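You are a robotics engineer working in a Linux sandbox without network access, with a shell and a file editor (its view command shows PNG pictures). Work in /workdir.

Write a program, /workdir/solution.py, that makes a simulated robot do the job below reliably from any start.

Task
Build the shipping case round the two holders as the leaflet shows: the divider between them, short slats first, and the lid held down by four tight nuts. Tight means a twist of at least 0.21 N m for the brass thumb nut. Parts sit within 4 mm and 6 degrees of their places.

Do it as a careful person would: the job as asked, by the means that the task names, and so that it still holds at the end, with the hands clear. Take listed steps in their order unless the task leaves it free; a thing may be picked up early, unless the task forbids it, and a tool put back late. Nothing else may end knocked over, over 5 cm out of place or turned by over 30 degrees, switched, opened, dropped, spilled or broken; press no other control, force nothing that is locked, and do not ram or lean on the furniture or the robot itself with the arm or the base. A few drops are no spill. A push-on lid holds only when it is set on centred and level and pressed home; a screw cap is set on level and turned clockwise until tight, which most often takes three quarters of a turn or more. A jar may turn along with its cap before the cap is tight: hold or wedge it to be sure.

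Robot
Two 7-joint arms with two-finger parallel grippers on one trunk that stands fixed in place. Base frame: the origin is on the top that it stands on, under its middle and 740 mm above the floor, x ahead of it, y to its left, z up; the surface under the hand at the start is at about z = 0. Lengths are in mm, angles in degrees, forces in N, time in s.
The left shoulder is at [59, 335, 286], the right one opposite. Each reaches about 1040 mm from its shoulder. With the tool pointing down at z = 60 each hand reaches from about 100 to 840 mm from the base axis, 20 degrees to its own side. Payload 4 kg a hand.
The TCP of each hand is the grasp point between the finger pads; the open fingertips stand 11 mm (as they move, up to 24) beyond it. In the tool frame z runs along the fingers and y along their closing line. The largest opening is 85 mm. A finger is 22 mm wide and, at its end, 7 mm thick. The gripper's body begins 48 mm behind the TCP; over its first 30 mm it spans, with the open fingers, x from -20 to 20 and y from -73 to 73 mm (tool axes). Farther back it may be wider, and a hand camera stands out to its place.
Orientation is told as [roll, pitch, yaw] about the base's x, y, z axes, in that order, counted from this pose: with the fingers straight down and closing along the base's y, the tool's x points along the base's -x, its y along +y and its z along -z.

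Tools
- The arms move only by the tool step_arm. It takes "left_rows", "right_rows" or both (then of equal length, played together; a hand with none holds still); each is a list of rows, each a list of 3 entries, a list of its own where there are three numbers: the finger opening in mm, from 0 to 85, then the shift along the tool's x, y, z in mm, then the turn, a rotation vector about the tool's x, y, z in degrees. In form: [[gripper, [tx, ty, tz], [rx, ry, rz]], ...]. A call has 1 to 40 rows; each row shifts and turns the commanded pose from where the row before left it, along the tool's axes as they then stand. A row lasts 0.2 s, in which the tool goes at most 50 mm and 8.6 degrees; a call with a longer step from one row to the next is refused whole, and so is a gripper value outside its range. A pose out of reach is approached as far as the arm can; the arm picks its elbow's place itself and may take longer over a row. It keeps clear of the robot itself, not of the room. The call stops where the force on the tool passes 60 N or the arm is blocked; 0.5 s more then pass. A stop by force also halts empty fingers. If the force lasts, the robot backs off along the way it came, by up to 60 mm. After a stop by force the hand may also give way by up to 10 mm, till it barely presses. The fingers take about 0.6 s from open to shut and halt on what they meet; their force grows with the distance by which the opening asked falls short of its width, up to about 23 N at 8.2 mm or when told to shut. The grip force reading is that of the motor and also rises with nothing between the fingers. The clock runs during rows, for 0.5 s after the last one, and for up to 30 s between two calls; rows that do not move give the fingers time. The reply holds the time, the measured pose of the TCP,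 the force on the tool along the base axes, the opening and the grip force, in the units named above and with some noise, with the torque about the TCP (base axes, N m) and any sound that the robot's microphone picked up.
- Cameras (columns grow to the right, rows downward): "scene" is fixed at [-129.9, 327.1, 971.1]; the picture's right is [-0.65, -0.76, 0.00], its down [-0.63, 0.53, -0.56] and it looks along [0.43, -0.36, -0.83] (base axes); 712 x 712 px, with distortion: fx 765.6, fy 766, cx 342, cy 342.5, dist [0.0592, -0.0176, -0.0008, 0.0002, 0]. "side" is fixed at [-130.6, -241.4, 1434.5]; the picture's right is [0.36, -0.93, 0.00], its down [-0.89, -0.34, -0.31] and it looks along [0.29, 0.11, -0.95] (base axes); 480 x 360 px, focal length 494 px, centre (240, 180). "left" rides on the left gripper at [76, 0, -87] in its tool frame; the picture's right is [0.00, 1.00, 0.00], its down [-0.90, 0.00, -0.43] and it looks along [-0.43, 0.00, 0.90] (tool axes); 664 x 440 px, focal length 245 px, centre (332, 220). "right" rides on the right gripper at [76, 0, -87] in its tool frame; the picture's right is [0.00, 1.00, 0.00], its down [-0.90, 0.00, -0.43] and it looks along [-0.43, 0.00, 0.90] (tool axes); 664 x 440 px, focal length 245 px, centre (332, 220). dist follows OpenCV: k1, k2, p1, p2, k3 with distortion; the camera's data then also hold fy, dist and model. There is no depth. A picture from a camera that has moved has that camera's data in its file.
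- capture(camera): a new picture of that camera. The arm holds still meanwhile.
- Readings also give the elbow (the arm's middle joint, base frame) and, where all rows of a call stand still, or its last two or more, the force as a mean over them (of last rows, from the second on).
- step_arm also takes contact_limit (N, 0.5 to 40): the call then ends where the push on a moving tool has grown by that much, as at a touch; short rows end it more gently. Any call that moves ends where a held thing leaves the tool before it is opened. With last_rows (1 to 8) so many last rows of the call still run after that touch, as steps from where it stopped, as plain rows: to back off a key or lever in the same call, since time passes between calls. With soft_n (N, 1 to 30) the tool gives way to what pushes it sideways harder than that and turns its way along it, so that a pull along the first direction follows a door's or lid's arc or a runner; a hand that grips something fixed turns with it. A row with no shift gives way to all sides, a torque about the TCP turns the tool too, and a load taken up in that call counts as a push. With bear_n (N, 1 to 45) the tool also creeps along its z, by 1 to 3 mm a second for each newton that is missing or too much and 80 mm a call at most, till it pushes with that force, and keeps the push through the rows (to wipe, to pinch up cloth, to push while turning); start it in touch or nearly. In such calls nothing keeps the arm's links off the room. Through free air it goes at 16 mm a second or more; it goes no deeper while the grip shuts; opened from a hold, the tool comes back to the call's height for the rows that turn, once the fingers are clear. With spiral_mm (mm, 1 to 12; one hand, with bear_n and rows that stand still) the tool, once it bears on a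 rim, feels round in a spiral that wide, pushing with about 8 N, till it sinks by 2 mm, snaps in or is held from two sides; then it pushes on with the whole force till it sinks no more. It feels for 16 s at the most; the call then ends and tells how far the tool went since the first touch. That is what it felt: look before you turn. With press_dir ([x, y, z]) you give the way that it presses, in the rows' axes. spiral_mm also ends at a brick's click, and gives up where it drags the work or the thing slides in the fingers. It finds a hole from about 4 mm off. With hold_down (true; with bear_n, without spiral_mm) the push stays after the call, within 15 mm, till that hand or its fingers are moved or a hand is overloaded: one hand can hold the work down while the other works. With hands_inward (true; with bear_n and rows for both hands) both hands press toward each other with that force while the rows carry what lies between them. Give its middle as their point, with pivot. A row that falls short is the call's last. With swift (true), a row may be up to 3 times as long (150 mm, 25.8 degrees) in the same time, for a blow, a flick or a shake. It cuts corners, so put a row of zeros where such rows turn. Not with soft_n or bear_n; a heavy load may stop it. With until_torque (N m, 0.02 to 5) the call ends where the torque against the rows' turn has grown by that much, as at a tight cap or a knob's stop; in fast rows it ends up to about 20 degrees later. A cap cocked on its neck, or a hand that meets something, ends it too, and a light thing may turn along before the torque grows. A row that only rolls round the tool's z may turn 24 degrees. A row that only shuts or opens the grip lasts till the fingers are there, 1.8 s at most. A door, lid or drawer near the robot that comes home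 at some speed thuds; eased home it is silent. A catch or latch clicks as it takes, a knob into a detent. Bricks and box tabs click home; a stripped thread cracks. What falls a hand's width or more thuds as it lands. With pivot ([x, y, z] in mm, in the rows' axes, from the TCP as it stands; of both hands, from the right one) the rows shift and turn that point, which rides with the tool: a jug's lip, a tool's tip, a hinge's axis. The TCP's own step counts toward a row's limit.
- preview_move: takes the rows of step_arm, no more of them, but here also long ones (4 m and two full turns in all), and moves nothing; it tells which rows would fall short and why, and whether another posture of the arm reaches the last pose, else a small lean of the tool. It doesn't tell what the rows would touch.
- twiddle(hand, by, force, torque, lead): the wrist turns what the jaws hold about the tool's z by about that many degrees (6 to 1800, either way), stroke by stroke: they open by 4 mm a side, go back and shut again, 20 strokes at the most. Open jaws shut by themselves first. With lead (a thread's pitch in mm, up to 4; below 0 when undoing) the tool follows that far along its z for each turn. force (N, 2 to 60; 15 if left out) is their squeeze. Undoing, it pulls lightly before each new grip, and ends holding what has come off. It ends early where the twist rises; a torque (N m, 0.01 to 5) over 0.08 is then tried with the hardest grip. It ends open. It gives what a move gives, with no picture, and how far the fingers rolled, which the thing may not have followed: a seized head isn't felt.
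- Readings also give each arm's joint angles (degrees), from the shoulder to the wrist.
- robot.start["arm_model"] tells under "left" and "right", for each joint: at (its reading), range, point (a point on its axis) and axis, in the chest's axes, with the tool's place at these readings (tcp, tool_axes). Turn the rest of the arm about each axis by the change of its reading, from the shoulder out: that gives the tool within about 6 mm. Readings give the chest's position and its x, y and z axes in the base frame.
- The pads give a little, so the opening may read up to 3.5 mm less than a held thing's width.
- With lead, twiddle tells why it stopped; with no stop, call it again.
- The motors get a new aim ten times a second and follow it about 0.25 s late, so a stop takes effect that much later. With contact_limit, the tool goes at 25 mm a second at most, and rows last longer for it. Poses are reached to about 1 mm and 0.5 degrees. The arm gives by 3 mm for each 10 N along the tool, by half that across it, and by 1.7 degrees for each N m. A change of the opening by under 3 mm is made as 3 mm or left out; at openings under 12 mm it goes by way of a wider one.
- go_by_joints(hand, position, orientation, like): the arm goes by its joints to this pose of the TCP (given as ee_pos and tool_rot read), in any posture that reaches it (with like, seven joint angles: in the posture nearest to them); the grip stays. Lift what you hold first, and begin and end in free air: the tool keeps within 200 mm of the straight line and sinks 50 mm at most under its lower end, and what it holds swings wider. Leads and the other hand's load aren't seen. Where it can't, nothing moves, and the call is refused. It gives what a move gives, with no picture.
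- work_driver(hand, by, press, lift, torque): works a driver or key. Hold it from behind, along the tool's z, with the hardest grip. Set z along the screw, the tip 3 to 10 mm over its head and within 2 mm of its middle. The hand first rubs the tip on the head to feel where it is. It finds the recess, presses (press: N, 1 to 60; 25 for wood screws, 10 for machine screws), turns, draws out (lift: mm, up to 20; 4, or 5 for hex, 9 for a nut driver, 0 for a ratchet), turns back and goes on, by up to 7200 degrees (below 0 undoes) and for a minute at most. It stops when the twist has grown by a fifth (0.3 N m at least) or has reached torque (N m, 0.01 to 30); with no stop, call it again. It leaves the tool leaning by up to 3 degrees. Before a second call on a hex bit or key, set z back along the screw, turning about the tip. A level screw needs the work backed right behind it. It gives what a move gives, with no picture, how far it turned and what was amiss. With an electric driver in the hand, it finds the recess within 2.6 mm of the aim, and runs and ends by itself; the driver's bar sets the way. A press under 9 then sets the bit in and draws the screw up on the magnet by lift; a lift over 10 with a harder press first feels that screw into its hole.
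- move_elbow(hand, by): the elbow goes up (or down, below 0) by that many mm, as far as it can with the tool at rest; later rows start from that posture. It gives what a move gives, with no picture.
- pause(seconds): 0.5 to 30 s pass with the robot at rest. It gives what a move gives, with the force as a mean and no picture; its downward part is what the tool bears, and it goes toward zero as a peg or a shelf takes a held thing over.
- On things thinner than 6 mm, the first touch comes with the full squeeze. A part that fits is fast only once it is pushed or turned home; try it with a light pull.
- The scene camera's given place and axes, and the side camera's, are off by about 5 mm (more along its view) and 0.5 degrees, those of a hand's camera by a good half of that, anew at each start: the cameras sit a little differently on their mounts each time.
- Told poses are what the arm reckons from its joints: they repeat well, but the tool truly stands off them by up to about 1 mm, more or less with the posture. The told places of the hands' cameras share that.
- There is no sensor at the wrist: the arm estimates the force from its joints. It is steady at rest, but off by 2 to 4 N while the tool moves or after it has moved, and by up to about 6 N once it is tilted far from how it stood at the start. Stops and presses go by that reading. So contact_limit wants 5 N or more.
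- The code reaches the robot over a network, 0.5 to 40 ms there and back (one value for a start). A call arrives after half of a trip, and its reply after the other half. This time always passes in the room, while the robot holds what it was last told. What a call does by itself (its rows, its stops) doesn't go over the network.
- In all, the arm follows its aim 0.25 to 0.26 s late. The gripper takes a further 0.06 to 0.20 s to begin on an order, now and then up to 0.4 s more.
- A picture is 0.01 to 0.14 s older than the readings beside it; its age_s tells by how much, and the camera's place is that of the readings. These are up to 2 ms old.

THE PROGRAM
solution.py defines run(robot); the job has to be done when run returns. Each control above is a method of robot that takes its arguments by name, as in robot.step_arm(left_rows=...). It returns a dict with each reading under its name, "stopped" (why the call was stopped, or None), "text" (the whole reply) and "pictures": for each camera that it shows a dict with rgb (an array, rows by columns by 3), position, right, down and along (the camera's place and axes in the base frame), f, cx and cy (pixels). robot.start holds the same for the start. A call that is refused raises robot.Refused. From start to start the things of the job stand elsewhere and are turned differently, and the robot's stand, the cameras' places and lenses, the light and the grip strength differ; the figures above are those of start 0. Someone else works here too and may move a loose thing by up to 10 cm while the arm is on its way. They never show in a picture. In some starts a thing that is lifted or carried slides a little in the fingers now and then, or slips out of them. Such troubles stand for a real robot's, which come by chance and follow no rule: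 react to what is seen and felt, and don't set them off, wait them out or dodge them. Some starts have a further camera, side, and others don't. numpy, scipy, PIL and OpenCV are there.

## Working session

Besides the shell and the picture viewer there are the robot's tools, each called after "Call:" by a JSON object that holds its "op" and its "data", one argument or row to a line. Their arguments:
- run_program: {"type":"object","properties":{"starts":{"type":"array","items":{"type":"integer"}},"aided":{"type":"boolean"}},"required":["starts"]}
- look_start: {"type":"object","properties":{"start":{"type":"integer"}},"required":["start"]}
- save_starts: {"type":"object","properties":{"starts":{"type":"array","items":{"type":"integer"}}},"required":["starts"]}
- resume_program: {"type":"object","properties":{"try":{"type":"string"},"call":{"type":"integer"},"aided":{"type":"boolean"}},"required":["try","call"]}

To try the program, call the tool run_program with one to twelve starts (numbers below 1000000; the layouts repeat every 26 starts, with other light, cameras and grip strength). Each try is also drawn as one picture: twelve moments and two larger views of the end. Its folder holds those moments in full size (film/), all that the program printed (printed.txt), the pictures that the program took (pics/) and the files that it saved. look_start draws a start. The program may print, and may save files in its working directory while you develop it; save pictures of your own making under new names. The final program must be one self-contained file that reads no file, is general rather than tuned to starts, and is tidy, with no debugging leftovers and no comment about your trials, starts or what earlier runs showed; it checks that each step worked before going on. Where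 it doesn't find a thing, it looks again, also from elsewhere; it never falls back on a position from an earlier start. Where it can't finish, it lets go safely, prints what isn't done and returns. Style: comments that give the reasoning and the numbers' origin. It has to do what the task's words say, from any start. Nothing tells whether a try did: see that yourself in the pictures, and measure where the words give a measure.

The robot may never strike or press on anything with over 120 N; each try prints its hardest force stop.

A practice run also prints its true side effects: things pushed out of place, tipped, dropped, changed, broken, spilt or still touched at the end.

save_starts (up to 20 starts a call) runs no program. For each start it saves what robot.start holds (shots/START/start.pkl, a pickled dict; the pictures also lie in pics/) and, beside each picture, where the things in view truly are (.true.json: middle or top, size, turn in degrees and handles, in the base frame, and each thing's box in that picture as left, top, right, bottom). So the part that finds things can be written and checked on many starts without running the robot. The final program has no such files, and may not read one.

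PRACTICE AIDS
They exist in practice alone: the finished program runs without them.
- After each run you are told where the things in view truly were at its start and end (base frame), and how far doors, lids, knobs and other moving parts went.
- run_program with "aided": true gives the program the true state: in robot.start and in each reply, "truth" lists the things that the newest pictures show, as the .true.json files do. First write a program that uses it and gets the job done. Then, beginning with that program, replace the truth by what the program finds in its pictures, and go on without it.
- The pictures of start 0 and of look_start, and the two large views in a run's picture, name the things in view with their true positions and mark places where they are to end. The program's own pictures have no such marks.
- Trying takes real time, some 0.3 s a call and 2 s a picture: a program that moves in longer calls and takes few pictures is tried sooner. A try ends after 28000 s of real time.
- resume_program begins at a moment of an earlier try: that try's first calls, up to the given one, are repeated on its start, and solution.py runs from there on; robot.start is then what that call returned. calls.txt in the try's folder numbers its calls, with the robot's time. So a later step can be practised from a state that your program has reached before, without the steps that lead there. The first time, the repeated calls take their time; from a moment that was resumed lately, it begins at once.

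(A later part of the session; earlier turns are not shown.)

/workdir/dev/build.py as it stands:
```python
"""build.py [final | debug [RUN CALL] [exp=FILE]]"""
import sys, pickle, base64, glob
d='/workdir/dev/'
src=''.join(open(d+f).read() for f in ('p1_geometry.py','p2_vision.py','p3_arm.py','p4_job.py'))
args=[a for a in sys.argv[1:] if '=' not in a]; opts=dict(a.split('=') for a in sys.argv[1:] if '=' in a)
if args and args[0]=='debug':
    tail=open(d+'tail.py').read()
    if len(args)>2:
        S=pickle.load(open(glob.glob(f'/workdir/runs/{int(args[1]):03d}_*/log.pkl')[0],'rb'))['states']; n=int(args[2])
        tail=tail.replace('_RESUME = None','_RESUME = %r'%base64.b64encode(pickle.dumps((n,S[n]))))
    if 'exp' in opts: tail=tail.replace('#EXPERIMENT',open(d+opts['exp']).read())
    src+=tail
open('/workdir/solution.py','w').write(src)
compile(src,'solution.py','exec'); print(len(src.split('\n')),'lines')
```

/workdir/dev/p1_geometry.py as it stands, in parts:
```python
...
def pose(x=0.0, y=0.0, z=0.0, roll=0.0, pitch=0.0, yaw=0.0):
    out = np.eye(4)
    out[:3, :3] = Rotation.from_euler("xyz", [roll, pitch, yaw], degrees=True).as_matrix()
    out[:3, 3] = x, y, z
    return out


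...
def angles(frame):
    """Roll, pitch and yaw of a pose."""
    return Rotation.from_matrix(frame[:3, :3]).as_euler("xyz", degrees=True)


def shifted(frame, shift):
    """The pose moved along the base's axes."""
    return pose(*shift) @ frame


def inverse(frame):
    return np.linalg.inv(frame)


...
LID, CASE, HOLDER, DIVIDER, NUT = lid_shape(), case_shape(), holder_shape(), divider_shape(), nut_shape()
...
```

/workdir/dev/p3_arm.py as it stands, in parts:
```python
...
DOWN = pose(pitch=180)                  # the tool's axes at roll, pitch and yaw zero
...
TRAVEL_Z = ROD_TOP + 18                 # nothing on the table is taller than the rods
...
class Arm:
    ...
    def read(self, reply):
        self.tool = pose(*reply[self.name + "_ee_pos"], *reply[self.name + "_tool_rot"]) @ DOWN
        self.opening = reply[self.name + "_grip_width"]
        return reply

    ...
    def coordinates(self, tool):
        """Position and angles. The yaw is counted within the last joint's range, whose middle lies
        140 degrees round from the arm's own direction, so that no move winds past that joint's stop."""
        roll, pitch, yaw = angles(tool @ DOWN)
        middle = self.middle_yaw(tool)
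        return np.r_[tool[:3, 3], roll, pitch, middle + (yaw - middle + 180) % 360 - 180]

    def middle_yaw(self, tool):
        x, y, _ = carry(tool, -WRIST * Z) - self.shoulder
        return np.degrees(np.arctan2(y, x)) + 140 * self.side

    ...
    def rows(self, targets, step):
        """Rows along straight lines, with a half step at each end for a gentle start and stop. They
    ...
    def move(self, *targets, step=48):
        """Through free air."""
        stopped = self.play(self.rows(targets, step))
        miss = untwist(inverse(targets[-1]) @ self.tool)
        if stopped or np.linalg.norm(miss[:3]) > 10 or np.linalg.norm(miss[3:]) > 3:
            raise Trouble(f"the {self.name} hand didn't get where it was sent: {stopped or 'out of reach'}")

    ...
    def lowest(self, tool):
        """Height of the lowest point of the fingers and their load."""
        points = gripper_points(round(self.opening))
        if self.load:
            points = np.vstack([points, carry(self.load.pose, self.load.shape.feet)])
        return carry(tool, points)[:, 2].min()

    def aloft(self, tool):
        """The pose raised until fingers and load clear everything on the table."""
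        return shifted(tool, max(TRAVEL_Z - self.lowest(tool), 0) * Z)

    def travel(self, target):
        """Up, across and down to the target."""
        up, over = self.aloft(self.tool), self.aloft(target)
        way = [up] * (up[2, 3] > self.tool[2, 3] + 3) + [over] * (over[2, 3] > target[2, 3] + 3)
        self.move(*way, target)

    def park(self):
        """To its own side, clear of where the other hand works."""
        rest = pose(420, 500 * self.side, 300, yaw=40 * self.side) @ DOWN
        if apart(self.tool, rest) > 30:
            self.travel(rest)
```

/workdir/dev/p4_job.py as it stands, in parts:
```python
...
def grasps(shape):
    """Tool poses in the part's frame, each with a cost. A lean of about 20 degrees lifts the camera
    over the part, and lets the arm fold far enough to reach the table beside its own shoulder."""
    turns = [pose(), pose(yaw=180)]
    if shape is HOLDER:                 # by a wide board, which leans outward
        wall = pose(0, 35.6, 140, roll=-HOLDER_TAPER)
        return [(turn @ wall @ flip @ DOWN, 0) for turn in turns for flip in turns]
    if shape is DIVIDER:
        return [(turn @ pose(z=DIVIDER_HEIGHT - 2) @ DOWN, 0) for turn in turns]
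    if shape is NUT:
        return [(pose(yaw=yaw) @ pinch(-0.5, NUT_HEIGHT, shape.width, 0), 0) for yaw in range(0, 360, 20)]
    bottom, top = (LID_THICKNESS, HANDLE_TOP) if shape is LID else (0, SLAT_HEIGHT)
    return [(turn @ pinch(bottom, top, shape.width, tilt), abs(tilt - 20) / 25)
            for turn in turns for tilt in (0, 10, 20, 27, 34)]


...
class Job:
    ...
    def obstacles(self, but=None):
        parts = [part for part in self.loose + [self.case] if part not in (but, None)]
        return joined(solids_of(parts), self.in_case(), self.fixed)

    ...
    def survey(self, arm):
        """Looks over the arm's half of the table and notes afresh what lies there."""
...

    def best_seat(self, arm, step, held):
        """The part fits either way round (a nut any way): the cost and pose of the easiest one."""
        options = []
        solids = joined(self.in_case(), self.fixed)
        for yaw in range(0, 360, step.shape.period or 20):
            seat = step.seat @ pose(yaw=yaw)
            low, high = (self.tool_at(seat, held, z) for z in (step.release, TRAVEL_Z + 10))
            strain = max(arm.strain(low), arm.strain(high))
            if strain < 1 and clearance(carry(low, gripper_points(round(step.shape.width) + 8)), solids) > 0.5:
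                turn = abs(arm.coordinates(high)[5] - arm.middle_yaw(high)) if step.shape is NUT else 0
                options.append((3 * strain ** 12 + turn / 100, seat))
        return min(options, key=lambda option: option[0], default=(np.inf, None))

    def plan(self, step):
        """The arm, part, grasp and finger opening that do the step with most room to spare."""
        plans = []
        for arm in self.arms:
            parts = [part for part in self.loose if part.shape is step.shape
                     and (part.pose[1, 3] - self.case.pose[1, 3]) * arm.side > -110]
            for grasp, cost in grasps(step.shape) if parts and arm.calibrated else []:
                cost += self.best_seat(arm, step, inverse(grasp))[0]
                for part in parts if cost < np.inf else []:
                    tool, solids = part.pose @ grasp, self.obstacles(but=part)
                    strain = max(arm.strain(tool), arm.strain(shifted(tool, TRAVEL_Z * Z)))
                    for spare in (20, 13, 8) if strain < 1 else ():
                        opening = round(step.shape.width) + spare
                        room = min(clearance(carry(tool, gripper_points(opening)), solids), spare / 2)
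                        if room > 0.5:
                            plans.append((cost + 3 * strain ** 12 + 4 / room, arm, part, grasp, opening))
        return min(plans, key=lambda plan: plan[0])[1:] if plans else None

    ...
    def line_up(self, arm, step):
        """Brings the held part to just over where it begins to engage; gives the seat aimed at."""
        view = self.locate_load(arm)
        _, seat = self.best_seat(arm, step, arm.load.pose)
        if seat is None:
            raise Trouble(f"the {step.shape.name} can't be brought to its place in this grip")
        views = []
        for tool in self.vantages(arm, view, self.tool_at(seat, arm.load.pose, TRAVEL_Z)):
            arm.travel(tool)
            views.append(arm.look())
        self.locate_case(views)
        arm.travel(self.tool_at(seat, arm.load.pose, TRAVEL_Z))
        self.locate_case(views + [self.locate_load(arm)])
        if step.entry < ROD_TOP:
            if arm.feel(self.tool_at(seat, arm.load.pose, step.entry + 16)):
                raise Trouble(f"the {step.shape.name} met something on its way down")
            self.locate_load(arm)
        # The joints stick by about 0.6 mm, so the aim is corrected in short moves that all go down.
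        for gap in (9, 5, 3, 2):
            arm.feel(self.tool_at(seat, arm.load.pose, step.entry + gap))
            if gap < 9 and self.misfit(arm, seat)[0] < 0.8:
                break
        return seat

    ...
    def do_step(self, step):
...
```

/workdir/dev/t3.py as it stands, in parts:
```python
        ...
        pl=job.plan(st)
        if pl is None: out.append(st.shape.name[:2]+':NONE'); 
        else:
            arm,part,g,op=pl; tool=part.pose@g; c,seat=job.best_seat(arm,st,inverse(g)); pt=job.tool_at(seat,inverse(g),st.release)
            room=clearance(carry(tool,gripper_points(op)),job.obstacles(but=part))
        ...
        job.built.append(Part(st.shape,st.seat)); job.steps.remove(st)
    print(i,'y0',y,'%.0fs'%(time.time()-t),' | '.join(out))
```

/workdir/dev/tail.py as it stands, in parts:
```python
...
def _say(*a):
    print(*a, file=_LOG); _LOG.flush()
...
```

```bash
cd /workdir && python3 - <<'E'
p=open('dev/p4_job.py').read()
p=p.replace('''        return [(turn @ wall @ flip @ DOWN, 0) for turn in turns for flip in turns]''','''        return [(turn @ wall @ flip @ pose(pitch=tilt) @ DOWN, tilt / 30)
                for turn in turns for flip in turns for tilt in (0, 15)]''')
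p=p.replace('''    def best_seat(self, arm, step, held):
        """The part fits either way round (a nut any way): the cost and pose of the easiest one."""
        options = []''','''    def seats(self, arm, step, held):
        """The part fits either way round (a nut any way): for each way that the arm can manage in
        this grip, its cost, the tool's yaw and the seat."""
        options = []''')
p=p.replace('''                turn = abs(arm.coordinates(high)[5] - arm.middle_yaw(high)) if step.shape is NUT else 0
                options.append((3 * strain ** 12 + turn / 100, seat))
        return min(options, key=lambda option: option[0], default=(np.inf, None))
''','''                options.append((3 * strain ** 12, arm.coordinates(high)[5], seat))
        return options

    @staticmethod
    def easiest(seats, yaw):
        """Cost and pose of the best of the seats for a tool that comes from this yaw."""
        return min(((cost + abs(there - yaw) / 400, seat) for cost, there, seat in seats),
                   key=lambda option: option[0], default=(np.inf, None))
''')
p=p.replace('''                cost += self.best_seat(arm, step, inverse(grasp))[0]
                for part in parts if cost < np.inf else []:
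                    tool, solids = part.pose @ grasp, self.obstacles(but=part)
                    strain = max(arm.strain(tool), arm.strain(shifted(tool, TRAVEL_Z * Z)))
''','''                seats = self.seats(arm, step, inverse(grasp))
                for part in parts if seats else []:
                    tool, solids = part.pose @ grasp, self.obstacles(but=part)
                    strain = max(arm.strain(tool), arm.strain(shifted(tool, TRAVEL_Z * Z)))
                    effort = cost + 3 * strain ** 12 + self.easiest(seats, arm.coordinates(tool)[5])[0]
''')
p=p.replace("plans.append((cost + 3 * strain ** 12 + 4 / room, arm","plans.append((effort + 4 / room, arm")
p=p.replace("_, seat = self.best_seat(arm, step, arm.load.pose)","_, seat = self.easiest(self.seats(arm, step, arm.load.pose), arm.coordinates(arm.tool)[5])")
open('dev/p4_job.py','w').write(p)
p=open('dev/t3.py').read()
p=p.replace("c,seat=job.best_seat(arm,st,inverse(g))","c,seat=job.easiest(job.seats(arm,st,inverse(g)),arm.coordinates(tool)[5])")
p=p.replace("out.append(st.shape.name[:2]+':NONE'); ","out.append(st.shape.name[:2]+':NONE'+str([(*q.pose[:2,3].tolist(),round(angles(q.pose)[2])) for q in job.loose if q.shape is st.shape]))")
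p=p.replace("' | '.join(out))","' | '.join(o for o in out if 'NONE' in o or max(map(float,o.split(' s')[1].split()[0].split('/')))>.95 or int(o.split(' r')[-1])<3))")
open('dev/t3.py','w').write(p)
E
python3 dev/t3.py $(seq 0 25)
```

```text
0 y0 -110.0 3s sh:r t20 y0>0 s0.96/0.76 o26 r6 | sh:r t20 y-3>0 s0.98/0.74 o38 r88
1 y0 6.0 2s 
2 y0 90.0 1s sh:r t20 y-187>-180 s0.79/0.55 o26 r2
3 y0 -25.0 2s sh:NONE[(192.0, -463.0, 20)]
4 y0 -60.0 1s sh:r t20 y-12>0 s0.97/0.70 o38 r20
5 y0 -10.0 1s sh:r t34 y1>-180 s0.96/0.71 o38 r65
6 y0 -10.0 2s 
7 y0 -60.0 2s sh:r t20 y6>0 s0.98/0.70 o38 r46
8 y0 -10.0 2s 
9 y0 90.0 2s lo:l t34 y-3>90 s0.96/0.64 o38 r99
10 y0 -110.0 1s sh:r t20 y2>-0 s0.96/0.76 o38 r15 | sh:r t20 y-4>0 s0.98/0.74 o38 r87
11 y0 -103.0 2s 
12 y0 7.0 2s 
13 y0 -60.0 2s 
14 y0 85.0 2s sh:r t-0 y-154>-180 s0.97/0.53 o38 r99 | lo:l t27 y2>90 s0.96/0.59 o38 r65
15 y0 -110.0 2s sh:r t-0 y-174>-180 s0.96/0.48 o38 r96
16 y0 -111.0 2s sh:r t20 y4>-2 s0.96/0.74 o38 r8 | sh:r t27 y4>-2 s1.00/0.75 o38 r91
17 y0 76.0 2s 
18 y0 -105.0 2s sh:r t27 y4>-1 s0.99/0.76 o38 r75
19 y0 90.0 2s 
20 y0 -90.0 2s sh:r t20 y1>-2 s0.97/0.71 o38 r42
21 y0 -10.0 3s sh:r t20 y-4>0 s0.96/0.71 o38 r73 | sh:NONE[(244.0, -308.0, 0), (252.0, -342.0, 0)] | sh:NONE[(244.0, -308.0, 0), (252.0, -342.0, 0)]
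22 y0 40.0 2s lo:l t20 y0>90 s0.83/0.41 o26 r2 | sh:r t34 y21>-180 s0.97/0.58 o38 r78
23 y0 90.0 2s 
24 y0 -78.0 2s sh:r t20 y0>2 s0.98/0.72 o38 r84
25 y0 -115.0 2s sh:r t-0 y-174>-181 s0.96/0.48 o38 r96
```

```bash
cd /workdir && python3 - <<'E'
p=open('dev/p4_job.py').read()
p=p.replace('''                    for spare in (20, 13, 8) if strain < 1 else ():''','''                    for spare in (20, 13, 8, 6) if strain < 1 else ():''')
p=p.replace('''                        if room > 0.5:
                            plans.append((effort + 4 / room, arm''','''                        if room > -2:   # the fingers' tapered backs may nudge a neighbour that little
                            plans.append((effort + 7 / (room + 2.5), arm''')
open('dev/p4_job.py','w').write(p)
E
cat > dev/e1.py <<'E'
def experiment(job):
    r=job.arms[0]; job.arms[1].park()
    for x,y,z,p,yaw in [(230,-450,260,27,0),(230,-450,260,27,30),(230,-450,260,27,45),(230,-450,260,27,60),(230,-450,260,27,75),(230,-450,260,27,20)]:
        try: r.move(pose(x,y,z,0,p,yaw)@DOWN)
        except Trouble: pass
        _say('strain',r.strain(r.tool),r.coordinates(r.tool)[5]-r.middle_yaw(r.tool))
    out=r.robot.preview_move(right_rows=r.rows([pose(200,-330,50,0,0,0)@DOWN],200)); _say({k:v for k,v in out.items() if k!='text'})
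    for arm in job.arms: job.survey(arm)
    for k in range(7): job.do_step(job.steps[0])
E
python3 dev/build.py debug exp=e1.py
```

```text
1128 lines
```

Call:
{"op": "run_program", "data": {
  "starts": [0]
}}

```text
start 0: the program ran to its end; ended at 0 s after 0 calls; force stops 0; side effects: none; picture: runs/007_start0/film.png
truly, at the start (base frame, mm): case floor middle [405.0, -110.0, 99.0], turned -90.0 degrees; short slat middle [205.0, -292.0, 14.0], turned -1.0 degrees; short slat middle [253.0, -347.0, 14.0], turned -5.0 degrees; long slat middle [268.0, 67.0, 14.0], turned 3.0 degrees; long slat middle [286.0, 114.0, 14.0], turned 4.0 degrees; short slat middle [203.0, -402.0, 14.0], turned 2.0 degrees; short slat middle [236.0, -457.0, 14.0], turned 0.0 degrees; long slat middle [287.0, 173.0, 14.0], turned 3.0 degrees; long slat middle [267.0, 223.0, 14.0], turned -5.0 degrees; short slat middle [251.0, -497.0, 14.0], turned -3.0 degrees; short slat middle [219.0, -556.0, 14.0], turned 4.0 degrees; long slat middle [286.0, 276.0, 14.0], turned 3.0 degrees; long slat middle [319.0, 362.0, 14.0], turned 21.0 degrees; waxed holder middle [407.0, -343.0, 79.0], turned -84.0 degrees; waxed holder middle [484.0, -476.0, 79.0], turned -85.0 degrees; card divider middle [467.0, 181.0, 76.0], turned -104.0 degrees
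truly, at the end (base frame, mm): case floor middle [405.0, -110.0, 99.0], turned -90.0 degrees; short slat middle [205.0, -292.0, 14.0], turned -1.0 degrees; short slat middle [253.0, -347.0, 14.0], turned -5.0 degrees; long slat middle [268.0, 67.0, 14.0], turned 3.0 degrees; long slat middle [286.0, 114.0, 14.0], turned 4.0 degrees; short slat middle [203.0, -402.0, 14.0], turned 2.0 degrees; short slat middle [236.0, -457.0, 14.0], turned 0.0 degrees; long slat middle [287.0, 173.0, 14.0], turned 3.0 degrees; long slat middle [267.0, 223.0, 14.0], turned -5.0 degrees; short slat middle [251.0, -497.0, 14.0], turned -3.0 degrees; short slat middle [219.0, -556.0, 14.0], turned 4.0 degrees; long slat middle [286.0, 276.0, 14.0], turned 3.0 degrees; long slat middle [319.0, 362.0, 14.0], turned 21.0 degrees; waxed holder middle [407.0, -343.0, 79.0], turned -84.0 degrees; waxed holder middle [484.0, -476.0, 79.0], turned -85.0 degrees; card divider middle [467.0, 181.0, 76.0], turned -104.0 degrees
Traceback (most recent call last):
  File "solution.py", line 1121, in run
    experiment(job)
    ~~~~~~~~~~^^^^^
  File "solution.py", line 1105, in experiment
    r=job.arms[0]; job.arms[1].park()
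                   ~~~~~~~~~~~~~~~~^^
  File "solution.py", line 700, in park
    self.travel(rest)
    ~~~~~~~~~~~^^^^^^
  File "solution.py", line 693, in travel
    way = [up] * (up[2, 3] > self.tool[2, 3] + 3) + [over] * (over[2, 3] > target[2, 3] + 3)
          ~~~~~^~~~~~~~~~~~~~~~~~~~~~~~~~~~~~~~~~
TypeError: can't multiply sequence by non-int of type 'numpy.bool'
end: real 0 s, robot 0 s, 0 calls, 20 steps left
```

```bash
cd /workdir && python3 - <<'E'
p=open('dev/p3_arm.py').read()
p=p.replace('''        up, over = self.aloft(self.tool), self.aloft(target)
        way = [up] * (up[2, 3] > self.tool[2, 3] + 3) + [over] * (over[2, 3] > target[2, 3] + 3)
        self.move(*way, target)
''','''        self.move(*(self.aloft(tool) for tool in (self.tool, target) if self.lowest(tool) < TRAVEL_Z - 3), target)
''')
open('dev/p3_arm.py','w').write(p)
E
wc -l dev/p*.py; python3 dev/build.py debug exp=e1.py
```

```text
  295 dev/p1_geometry.py
  287 dev/p2_vision.py
  118 dev/p3_arm.py
  313 dev/p4_job.py
 1013 total
1126 lines
```

Call:
{"op": "run_program", "data": {
  "starts": [0]
}}

```text
start 0: the program ran to its end; ended at 268 s after 161 calls; force stops 0; side effects: none; picture: runs/008_start0/film.png
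truly, at the start (base frame, mm): case floor middle [405.0, -110.0, 99.0], turned -90.0 degrees; short slat middle [205.0, -292.0, 14.0], turned -1.0 degrees; short slat middle [253.0, -347.0, 14.0], turned -5.0 degrees; long slat middle [268.0, 67.0, 14.0], turned 3.0 degrees; long slat middle [286.0, 114.0, 14.0], turned 4.0 degrees; short slat middle [203.0, -402.0, 14.0], turned 2.0 degrees; short slat middle [236.0, -457.0, 14.0], turned 0.0 degrees; long slat middle [287.0, 173.0, 14.0], turned 3.0 degrees; long slat middle [267.0, 223.0, 14.0], turned -5.0 degrees; short slat middle [251.0, -497.0, 14.0], turned -3.0 degrees; short slat middle [219.0, -556.0, 14.0], turned 4.0 degrees; long slat middle [286.0, 276.0, 14.0], turned 3.0 degrees; long slat middle [319.0, 362.0, 14.0], turned 21.0 degrees; waxed holder middle [407.0, -343.0, 79.0], turned -84.0 degrees; waxed holder middle [484.0, -476.0, 79.0], turned -85.0 degrees; card divider middle [467.0, 181.0, 76.0], turned -104.0 degrees
truly, at the end (base frame, mm): case floor middle [405.0, -110.0, 99.0], turned -90.0 degrees; short slat middle [404.0, -6.0, 26.0], turned -180.0 degrees; short slat middle [406.0, -213.0, 26.0], turned 0.0 degrees; long slat middle [268.0, 67.0, 14.0], turned 3.0 degrees; long slat middle [286.0, 114.0, 14.0], turned 4.0 degrees; short slat middle [203.0, -402.0, 14.0], turned 2.0 degrees; short slat middle [236.0, -457.0, 14.0], turned 0.0 degrees; long slat middle [287.0, 173.0, 14.0], turned 3.0 degrees; long slat middle [267.0, 223.0, 14.0], turned -5.0 degrees; short slat middle [251.0, -497.0, 14.0], turned -3.0 degrees; short slat middle [219.0, -556.0, 14.0], turned 4.0 degrees; long slat middle [286.0, 276.0, 14.0], turned 3.0 degrees; long slat middle [319.0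, 362.0, 14.0], turned 21.0 degrees; waxed holder middle [404.0, -156.0, 91.0], turned -90.0 degrees; waxed holder middle [403.0, -63.0, 91.0], turned -90.0 degrees; card divider middle [406.0, -110.0, 82.0], turned 0.0 degrees
Traceback (most recent call last):
  File "solution.py", line 1119, in run
    experiment(job)
    ~~~~~~~~~~^^^^^
  File "solution.py", line 1110, in experiment
    for k in range(7): job.do_step(job.steps[0])
                       ~~~~~~~~~~~^^^^^^^^^^^^^^
  File "solution.py", line 1095, in g
    _mark(self, "%s, %d steps left, next %s" % (name, len(self.steps), self.steps[0].shape.name if self.steps else "")); return f(self, *a, **k)
                                                                                                                                ~^^^^^^^^^^^^^^^
  File "solution.py", line 995, in do_step
    self.make_way_for(arm)
    ~~~~~~~~~~~~~~~~~^^^^^
  File "solution.py", line 783, in make_way_for
    other.park()
    ~~~~~~~~~~^^
  File "solution.py", line 698, in park
    self.travel(rest)
    ~~~~~~~~~~~^^^^^^
  File "solution.py", line 692, in travel
    self.move(*(self.aloft(tool) for tool in (self.tool, target) if self.lowest(tool) < TRAVEL_Z - 3), target)
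    ~~~~~~~~~^^^^^^^^^^^^^^^^^^^^^^^^^^^^^^^^^^^^^^^^^^^^^^^^^^^^^^^^^^^^^^^^^^^^^^^^^^^^^^^^^^^^^^^^^^^^^^^^^
  File "solution.py", line 669, in move
    raise Trouble(f"the {self.name} hand didn't get where it was sent: {stopped or 'out of reach'}")
<run_path>.Trouble: the right hand didn't get where it was sent: out of reach
end: real 326 s, robot 268 s, 161 calls, 15 steps left
```

```bash
cd /workdir; cut -c1-330 runs/008_start0/log.txt | head -120
```

```text
#1 t3 step_arm left {'left_rows': 8} [421.0, 499.1, 300.4] [0.0, 0.1, 39.6] F [-0.8, -0.8, -1.6] M [0.18, -0.08, -0.06] w 85.1 q [-49, 16, -32, 92, 8, 75, 157]  
#2 t5 step_arm right {'right_rows': 8} [229.4, -450.3, 260.1] [0.3, 26.7, 0.1] F [-0.1, -0.3, 3.9] M [0.04, -0.15, -0.04] w 85.1 q [-79, 42, -95, 111, 30, 101, 151]  
strain 0.9454580482286122 160.7278681988641
#3 t7 step_arm right {'right_rows': 5} [230.6, -449.5, 260.3] [-0.3, 27.5, 30.0] F [0.3, -0.3, 2.3] M [0.19, -0.05, -0.21] w 85.1 q [-70, 44, -102, 117, 36, 105, 162]  
strain 1.0476841352875292 178.10630299887998
#4 t16 step_arm right {'right_rows': 40} [230.5, -449.1, 260.0] [-0.3, 27.0, 99.9] F [-0.2, -2.3, 3.1] M [0.6, 0.01, 0.01] w 85.1 q [-170, 18, -172, 136, 34, 61, -98]  
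#5 t18 step_arm right {'right_rows': 8} [230.9, -449.7, 260.4] [0.2, 26.9, 44.9] F [1.0, -1.6, 3.5] M [0.34, 0.07, -0.08] w 85.1 q [-159, -2, -149, 121, 22, 75, -134]  
strain 1.0088226012470205 -171.4998422119935
#6 t19 step_arm right {'right_rows': 4} [229.6, -449.3, 259.7] [0.0, 27.0, 60.2] F [-0.5, -2.4, 3.9] M [0.69, -0.11, -0.11] w 85.1 q [-142, 3, -140, 125, 27, 72, -129]  
strain 0.9497454892738498 -161.45673317655448
#7 t20 step_arm right {'right_rows': 3} [230.1, -450.5, 259.8] [0.1, 27.0, 75.1] F [1.1, -2.1, 4.6] M [0.7, 0.04, -0.09] w 85.1 q [-138, 9, -142, 129, 33, 71, -124]  
strain 0.8836326029467964 -150.21754250095537
#8 t29 step_arm right {'right_rows': 40} [229.9, -450.7, 259.7] [0.0, 26.8, 8.9] F [0.5, -1.8, 2.4] M [0.33, -0.1, -0.21] w 85.1 q [-73, 53, -105, 113, 34, 109, 143]  
#9 t30 step_arm right {'right_rows': 2} [230.0, -451.0, 259.8] [0.0, 26.7, 20.0] F [-0.1, -1.8, 1.7] M [0.33, 0.07, -0.08] w 85.1 q [-70, 54, -108, 115, 36, 111, 147]  
strain 1.016499750041134 172.80495750699276
#10 preview right hand would fall short: row 5, 6 (row 5: joint 4 at its end (1 is at the shoulder); short by 47.0 mm and 6.0 degrees; no clear posture reaches the last pose from here; it does with the tool turned by [-21.0, 21.0, 0.0] degrees about the base axes)
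{'stopped': None, 'right hand would fall short': 'row 5, 6 (row 5: joint 4 at its end (1 is at the shoulder); short by 47.0 mm and 6.0 degrees; no clear posture reaches the last pose from here; it does with the tool turned by [-21.0, 21.0, 0.0] degrees about the base axes)', 'pictures': {}}
== call 10 real 29s: survey, 20 steps left, next divider
#11 t31 step_arm right {'right_rows': 6} [400.4, -469.7, 270.0] [0.1, 25.0, -9.9] F [0.1, -0.4, 2.5] M [0.04, -0.05, -0.13] w 85.1 q [-56, 53, -82, 80, 39, 111, 146]  
#13 t34 step_arm right {'right_rows': 10} [500.1, -399.6, 319.8] [-0.4, 14.7, -70.2] F [0.6, 0.0, 2.4] M [-0.12, -0.04, 0.05] w 85.1 q [-51, 42, -71, 72, 24, 94, 96]  
#15 t37 step_arm right {'right_rows': 12} [419.9, -429.7, 289.6] [0.1, 0.5, -150.0] F [0.4, -1.4, 2.8] M [0.3, 0.0, -0.04] w 85.1 q [-57, 17, -54, 97, 14, 72, 31]  
#17 t39 step_arm right {'right_rows': 6} [349.4, -250.7, 259.6] [-0.2, 9.6, -130.0] F [-0.9, -2.6, 1.9] M [0.42, -0.22, -0.03] w 85.1 q [-64, -4, -67, 118, -13, 58, 53]  
#19 t41 step_arm right {'right_rows': 11} [330.8, -169.5, 271.1] [0.0, 19.9, -59.9] F [2.0, -0.8, 4.3] M [-0.16, 0.13, 0.12] w 85.1 q [-44, 19, -70, 108, -3, 67, 95]  
#21 t44 step_arm right {'right_rows': 9} [479.7, -131.0, 329.7] [0.2, 20.1, 0.0] F [-0.5, -0.8, 0.7] M [-0.01, -0.06, -0.02] w 85.1 q [-3, 48, -65, 54, 28, 112, 131]  
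   calibrate [-1.79 -0.23  4.85 -0.28  0.11 -0.11] 71
   detect case 1.6s (405.1 -109.7 2.7 | -0.0 -0.0 -179.9)s0.73
   detect holder 2.1s (407.8 -342.0 3.7 | 0.3 -0.0 6.5)s0.86 (484.4 -474.7 3.8 | 0.2 0.1 5.3)s0.84
   detect divider 0.5s
   detect lid 3.7s (220.0 -140.9 2.8 | -0.2 -0.0 89.8)s1.00
   detect long slat 2.2s
   detect short slat 2.0s (203.7 -402.4 2.9 | 0.0 -0.2 2.3)s1.00 (253.2 -347.3 2.9 | -0.1 0.1 175.0)s1.00 (205.6 -292.5 2.7 | -0.0 0.2 179.2)s1.00 (219.9 -556.7 2.7 | 0.1 -0.2 4.3)s1.00 (251.7 -497.6 2.6 | -0.2 0.2 177.3)s0.99 (236.3 -457.0 2.6 | 0.1 -0.2 0.6)s0.98
== call 22 real 57s: survey, 20 steps left, next divider
#23 t60 step_arm right {'right_rows': 9} [420.3, -499.1, 299.9] [0.3, 0.1, -40.1] F [1.2, -0.9, 1.0] M [0.03, 0.18, 0.0] w 85.1 q [-72, 28, -72, 91, 27, 80, 138]  
#24 t63 step_arm left {'left_rows': 7} [399.4, 470.7, 269.5] [0.1, 24.8, 10.6] F [-0.5, -0.5, -0.2] M [0.1, -0.09, 0.0] w 85.1 q [-40, 33, -35, 80, 16, 97, 174]  
#26 t65 step_arm left {'left_rows': 10} [500.1, 399.3, 319.8] [0.0, 15.2, 69.8] F [-0.6, 0.0, -1.4] M [-0.06, -0.02, -0.06] w 85.1 q [-32, 27, -25, 73, -2, 89, 119]  
#28 t68 step_arm left {'left_rows': 12} [419.9, 430.4, 290.3] [-0.2, 0.0, 150.2] F [-1.2, -0.9, -0.7] M [0.3, -0.14, -0.11] w 85.1 q [-24, 11, -10, 98, 2, 71, 43]  
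#30 t70 step_arm left {'left_rows': 6} [348.8, 250.0, 260.4] [0.0, 9.8, 129.6] F [-1.6, -0.9, -0.6] M [0.11, -0.09, -0.03] w 85.1 q [-14, -3, -21, 119, -9, 57, 48]  
#32 t73 step_arm left {'left_rows': 11} [330.2, 170.3, 270.4] [-0.3, 20.3, 59.9] F [0.1, 0.4, -1.2] M [-0.1, 0.08, -0.02] w 85.1 q [-9, 8, -23, 110, -18, 70, 113]  
#34 t75 step_arm left {'left_rows': 9} [480.7, 130.0, 329.0] [0.2, 20.2, 0.1] F [-1.1, 0.1, -0.4] M [-0.11, -0.14, -0.03] w 85.1 q [7, 40, -31, 54, 8, 108, 146]  
   calibrate [ 1.54  0.69 -0.09 -0.22  0.1   0.06] 71
   detect holder 2.4s
   detect divider 0.6s (467.1 181.0 5.6 | -0.1 -0.1 76.2)s0.88
   detect lid 5.2s (220.0 -140.7 -0.1 | -0.1 -0.1 89.7)s1.00
   detect long slat 4.2s (268.2 66.6 0.0 | 0.3 -0.0 3.3)s1.00 (285.9 114.2 -0.1 | 0.2 0.0 3.9)s1.00 (267.3 222.8 -0.4 | -0.2 0.1 174.8)s1.00 (319.0 361.5 -0.3 | -0.1 -0.0 21.2)s1.00 (287.3 172.7 -0.3 | 0.2 -0.0 2.8)s1.00 (285.8 275.5 -0.5 | -0.0 -0.0 3.0)s1.00
   detect short slat 2.0s
== call 35 real 99s: do_step, 20 steps left, next divider
#36 t94 step_arm left {'left_rows': 12} [466.7, 181.7, 228.7] [-0.2, 0.1, 76.1] F [-0.6, -0.6, -0.4] M [0.1, -0.14, -0.07] w 25.6 q [9, 22, -14, 95, 6, 63, 78]  
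   fit0 divider  [37] (467.2 182.2 5.3 | -0.0 -0.1 76.0) moved [1.1, 0.2, -0.3, 0.1, -0.0, -0.1] s1.00
#38 t94 step_arm left {'left_rows': 1} [467.0, 181.7, 185.0] [0.1, -0.1, 76.0] F [-0.4, -0.4, -0.6] M [0.02, -0.13, 0.06] w 25.6 q [10, 25, -14, 99, 7, 57, 77]  
   fit1 divider  [39] (467.1 182.2 5.2 | -0.0 -0.2 76.1) moved [-0.0, 0.1, -0.1, 0.0, -0.1, 0.1] s0.96
   fit2 divider  [37, 39] (467.1 182.8 4.8 | 0.0 -0.2 76.1) moved [0.6, 0.1, -0.4, 0.0, -0.1, -0.0] s0.97
#40 t97 step_arm left {'left_rows': 10, 'contact_limit': 8} [467.2, 182.6, 143.0] [-0.1, -0.5, 76.3] F [-0.7, -0.7, 0.3] M [0.09, -0.17, 0.02] w 25.6 q [11, 29, -13, 103, 9, 50, 75]  
   fit3 divider  [41, 39] (467.5 183.0 4.9 | -0.0 -0.3 76.0) moved [0.4, -0.3, 0.1, -0.1, -0.1, -0.1] s0.94
#42 t98 step_arm left {'left_rows': 1} [467.2, 182.6, 143.0] [-0.1, -0.5, 76.3] F [-0.4, -0.8, 0.3] M [0.1, -0.13, 0.03] w 6.1 q [11, 29, -13, 103, 9, 50, 75]  
#43 t100 step_arm left {'left_rows': 6} [467.8, 182.3, 354.2] [0.0, -0.4, 76.3] F [0.2, -0.4, -1.7] M [0.02, 0.0, 0.04] w 6.1 q [9, 18, -16, 78, 5, 86, 79]  
== call 43 real 117s: insert, 20 steps left, next divider
   fit4 divider hand [44] (-2.0 0.2 138.5 | -180.0 0.7 -179.8) moved [2.0, 0.2, -0.5, 0.0, -0.7, -0.2] s0.98
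#45 t104 step_arm left {'left_rows': 15} [355.7, -110.0, 373.4] [0.0, 0.6, -179.6] F [-0.8, 0.2, -1.4] M [-0.12, -0.05, -0.1] w 6.1 q [55, 31, -3, 52, 2, 96, -58]  
   fit5 case  [46] (405.1 -110.1 0.1 | 0.1 -0.0 -180.0) moved [0.0, 0.3, -2.6, 0.2, 0.0, -0.1] s0.73
#47 t106 step_arm left {'left_rows': 3} [404.5, -108.8, 356.9] [0.0, 0.6, -179.7] F [-1.8, 0.1, -1.1] M [0.02, -0.28, 0.01] w 6.1 q [51, 36, -2, 48, 2, 96, -53]  
   fit6 divider hand [48] (0.9 -0.1 137.3 | 179.9 -0.3 -179.9) moved [-2.9, -0.3, 1.2, -0.1, 1.0, 0.2] s0.81
   fit7 case  [46, 48] (405.1 -110.0 -1.6 | 0.1 0.0 -180.0) moved [-0.0, -0.1, -1.7, -0.0, 0.1, 0.0] s0.76
#49 t114 step_arm left {'left_rows': 36, 'contact_limit': 8} [406.6, -109.3, 184.1] [0.3, 0.3, 179.8] F [-1.3, -1.5, -0.5] M [0.21, -0.19, 0.03] w 6.1 q [50, 39, -3, 73, 2, 68, -53]  
   fit8 divider hand [50] (0.7 -0.1 137.4 | 179.9 -0.4 -179.8) moved [0.2, -0.0, -0.1, 0.0, 0.1, -0.1] s0.84
#51 t115 step_arm left {'left_rows': 3, 'contact_limit': 8} [404.8, -110.1, 179.6] [0.4, -0.4, -179.7] F [-0.7, -1.1, -0.3] M [0.26, -0.21, -0.02] w 6.1 q [50, 40, -3, 73, 1, 67, -53]  
#52 t116 step_arm left {'left_rows': 1, 'contact_limit': 8} [405.6, -109.4, 175.0] [0.4, -0.4, -179.7] F [-0.9, -0.8, -0.2] M [0.14, -0.27, 0.02] w 6.1 q [50, 40, -3, 73, 1, 67, -53]  
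   misfit 0.49 [39.1 39.2]
#53 t118 step_arm left {'left_rows': 8, 'contact_limit': 8} [405.2, -109.9, 148.8] [0.1, -0.4, -179.7] F [-2.6, -0.7, 5.5] M [0.22, -0.42, 0.0] w 6.1 q [50, 42, -3, 75, 2, 63, -53]  
   fit9 divider hand [54] (-0.8 -0.2 137.7 | 179.9 0.2 -179.9) moved [1.5, -0.1, -0.3, -0.1, -0.6, 0.1] s0.95
   misfit 1.65 [12.2 13.1]
#55 t119 step_arm left {'left_rows': 1} [404.9, -109.9, 148.7] [0.0, -0.2, -179.7] F [-1.8, -1.3, -0.6] M [0.16, -0.23, -0.02] w 14.1 q [50, 42, -3, 75, 2, 63, -53]  
#56 t121 step_arm left {'left_rows': 3} [405.2, -110.2, 236.3] [0.0, -0.3, -179.7] F [-0.8, -1.0, -0.6] M [0.1, -0.13, -0.04] w 14.1 q [50, 37, -3, 66, 1, 76, -53]  
   fit10 divider  [57] (405.2 -110.3 10.7 | -0.3 -0.1 -179.9) moved [-0.1, 0.3, 0.2, -0.4, -0.1, 0.1] s0.91
== call 57 real 142s: do_step, 19 steps left, next holder
#58 t126 step_arm left {'left_rows': 21} [421.1, 501.2, 302.1] [-0.2, 0.1, 40.0] F [-0.2, -0.2, -1.9] M [-0.02, -0.14, -0.01] w 14.1 q [-71, 26, -68, 91, 24, 80, 141]  
#59 t131 step_arm right {'right_rows': 19} [410.9, -379.2, 231.0] [-3.7, -0.1, -173.3] F [-0.9, -1.5, 1.1] M [0.21, -0.25, -0.08] w 28.8 q [-42, 16, -39, 107, 7, 61, 8]  
   fit11 holder  [60] (408.5 -342.4 4.3 | 0.3 0.0 6.4) moved [0.7, -0.5, 0.5, 0.0, 0.1, -0.1] s0.88
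#61 t132 step_arm right {'right_rows': 1} [413.1, -378.2, 186.4] [-4.3, 0.0, -173.8] F [-0.4, -1.1, 2.6] M [0.08, -0.09, 0.0] w 28.8 q [-40, 20, -37, 111, 10, 54, 5]  
   fit12 holder  [62] (408.5 -342.5 5.2 | 0.3 -0.0 6.4) moved [-0.1, -0.1, 0.9, 0.1, -0.0, 0.0] s0.79
   fit13 holder  [60, 62] (408.7 -342.5 5.2 | 0.3 -0.0 6.4) moved [0.2, -0.1, -0.0, -0.0, -0.0, -0.0] s0.81
#63 t135 step_arm right {'right_rows': 10, 'contact_limit': 8} [412.6, -378.6, 144.5] [-4.3, 0.0, -173.8] F [-0.2, 0.5, 3.1] M [-0.16, -0.01, -0.01] w 28.8 q [-38, 24, -34, 115, 13, 46, 3]  
   fit14 holder  [64, 62] (408.1 -342.7 4.3 | 0.3 0.1 6.4) moved [-0.6, -0.2, -0.8, -0.0, 0.1, 0.0] s0.62
#65 t136 step_arm right {'right_rows': 1} [412.5, -378.5, 144.3] [-3.9, 0.4, -173.8] F [-0.9, 0.1, 3.4] M [-0.09, -0.09, 0.0] w 7.7 q [-37, 24, -34, 116, 13, 45, 2]  
#66 t137 step_arm right {'right_rows': 6} [412.4, -379.0, 357.8] [-4.1, 0.1, -173.7] F [-0.4, -1.3, 1.1] M [0.17, -0.13, -0.1] w 7.7 q [-44, 10, -39, 89, 2, 84, 12]  
== call 66 real 156s: insert, 19 steps left, next holder
   fit15 holder hand [67] (-0.5 -26.3 142.2 | 176.3 -0.2 -0.3) moved [-0.5, 0.1, -0.2, 0.1, 0.2, 0.3] s0.61
   fit16 holder hand [67] (-41.7 -26.3 137.2 | 176.3 -15.5 -0.3) moved [4.0, -0.0, 1.0, 0.0, -0.5, 0.3] s0.43
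   fit17 holder hand [67] (-24.8 -26.1 140.6 | 176.3 -6.5 -0.2) moved [3.2, -0.2, 0.6, 0.1, -1.5, 0.1] s0.39
   fit18 holder hand [67] (-7.5 -26.3 142.4 | 176.3 -0.1 0.1) moved [2.5, 0.1, -0.4, 0.1, 0.1, -0.1] s0.42
   fit19 holder hand [67] (0.4 -26.2 142.2 | 176.3 5.0 0.5) moved [-7.8, -0.0, -0.3, 0.0, 3.0, -0.3] s0.24
   fit20 holder hand [67] (25.2 -26.2 134.9 | 176.5 14.8 0.2) moved [-0.0, -0.2, 2.2, 0.2, 1.2, -0.1] s0.23
   fit21 holder hand [67] (-41.2 -26.5 140.2 | 176.4 -14.9 -0.4) moved [3.4, -0.1, 5.0, 0.1, -1.1, 0.3] s0.37
   fit22 holder hand [67] (-20.4 -26.2 145.7 | 176.4 -6.8 -0.2) moved [7.3, -0.3, 3.1, 0.2, -1.2, 0.1] s0.31
   fit23 holder hand [67] (-11.3 -26.0 149.9 | 176.1 -0.6 0.1) moved [-1.3, -0.1, -0.9, -0.1, 0.6, -0.1] s0.45
   fit24 holder hand [67] (7.2 -26.3 147.0 | 176.3 6.9 -0.7) moved [-0.8, -0.0, 0.9, 0.2, 1.0, 0.8] s0.30
   fit25 holder hand [67] (20.9 -26.0 143.0 | 176.4 13.4 0.6) moved [-4.5, -0.4, 2.4, 0.0, 2.6, -0.4] s0.30
   fit26 holder hand [67] (-33.2 -26.2 138.5 | 176.2 -14.9 -0.3) moved [2.9, 0.0, -0.7, -0.0, -1.1, 0.2] s0.33
   fit27 holder hand [67] (-11.4 -26.1 142.1 | 176.2 -5.9 -0.2) moved [6.8, -0.1, -0.3, -0.0, -2.2, 0.1] s0.35
   fit28 holder hand [67] (-0.5 -26.3 142.2 | 176.3 -0.2 -0.3) moved [-0.5, 0.1, -0.2, 0.1, 0.2, 0.3] s0.61
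   fit29 holder hand [67] (12.6 -26.2 139.8 | 176.4 6.4 0.2) moved [-5.3, -0.2, 1.8, 0.1, 1.6, -0.1] s0.31
   fit30 holder hand [67] (24.2 -26.4 139.7 | 176.4 11.9 0.5) moved [-12.0, 0.1, 0.6, 0.1, 4.1, -0.3] s0.31
   fit31 holder hand [67] (-37.4 -26.3 142.5 | 176.3 -15.9 -0.4) moved [-1.9, 0.0, 1.1, 0.0, -0.1, 0.4] s0.32
   fit32 holder hand [67] (-15.0 -26.2 149.1 | 176.2 -7.0 -0.3) moved [3.2, 0.0, -0.9, -0.1, -1.0, 0.2] s0.35
   fit33 holder hand [67] (-0.6 -26.0 149.7 | 176.1 0.8 0.2) moved [-0.6, -0.2, -0.7, -0.1, -0.8, -0.2] s0.48
   fit34 holder hand [67] (18.4 -26.1 146.7 | 176.2 7.0 -0.5) moved [0.4, -0.2, 1.1, 0.1, 1.0, 0.6] s0.47
   fit35 holder hand [67] (33.6 -26.6 142.4 | 176.4 14.0 -0.6) moved [-1.7, 0.2, 2.2, 0.3, 2.0, 0.7] s0.28
   fit36 holder hand [67] (-25.4 -26.3 136.0 | 176.4 -16.1 -0.3) moved [0.2, -0.0, 1.1, 0.1, 0.1, 0.3] s0.24
   fit37 holder hand [67] (-6.7 -26.3 141.6 | 176.2 -7.1 -0.1) moved [1.5, 0.1, -0.6, 0.0, -0.9, 0.1] s0.32
   fit38 holder hand [67] (7.5 -26.2 142.2 | 176.3 0.3 -0.1) moved [-2.5, 0.0, -0.2, 0.1, -0.3, 0.1] s0.55
   fit39 holder hand [67] (22.8 -26.3 140.2 | 176.3 5.5 -0.0) moved [-5.1, -0.0, 1.3, 0.1, 2.4, 0.2] s0.42
   fit40 holder hand [67] (43.6 -26.5 136.5 | 176.4 14.9 -0.2) moved [-2.0, 0.2, 1.2, 0.3, 1.1, 0.2] s0.35
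   fit41 holder hand [67] (-25.2 -26.3 144.0 | 176.2 -16.3 0.0) moved [0.6, 0.0, 0.2, -0.0, 0.3, 0.0] s0.26
   fit42 holder hand [67] (-4.9 -26.1 150.2 | 176.2 -6.3 -0.4) moved [3.5, 0.0, -2.0, -0.1, -1.7, 0.3] s0.37
   fit43 holder hand [67] (12.9 -26.2 149.7 | 176.2 1.2 -0.5) moved [2.9, 0.0, -0.6, -0.0, -1.2, 0.5] s0.29
   fit44 holder hand [67] (21.8 -26.6 147.1 | 176.3 5.9 0.0) moved [-6.1, 0.2, 1.5, 0.1, 2.1, 0.1] s0.40
   fit45 holder hand [67] (36.0 -26.6 145.1 | 176.4 13.2 -0.2) moved [-9.8, 0.2, 1.7, 0.3, 2.8, 0.4] s0.31
#68 t140 step_arm right {'right_rows': 7} [304.2, -141.8, 425.3] [-3.4, 0.2, -180.0] F [-0.4, -0.9, 2.1] M [-0.01, -0.15, 0.01] w 7.7 q [-24, -2, -56, 86, -4, 93, -32]  
   fit46 case  [69] (406.1 -109.8 0.3 | 0.0 0.1 -179.8) moved [-1.0, -0.2, 1.8, -0.1, 0.0, 0.1] s0.83
#70 t141 step_arm right {'right_rows': 4} [406.5, -192.1, 356.9] [-3.6, 0.4, 179.5] F [0.2, -1.5, 1.8] M [0.1, 0.02, 0.01] w 7.7 q [-27, 14, -58, 88, 9, 82, -32]  
   fit47 holder hand [71] (-0.6 -26.5 142.2 | 176.4 -0.3 -0.4) moved [-0.1, 0.1, 0.0, 0.1, 0.1, 0.1] s0.72
```

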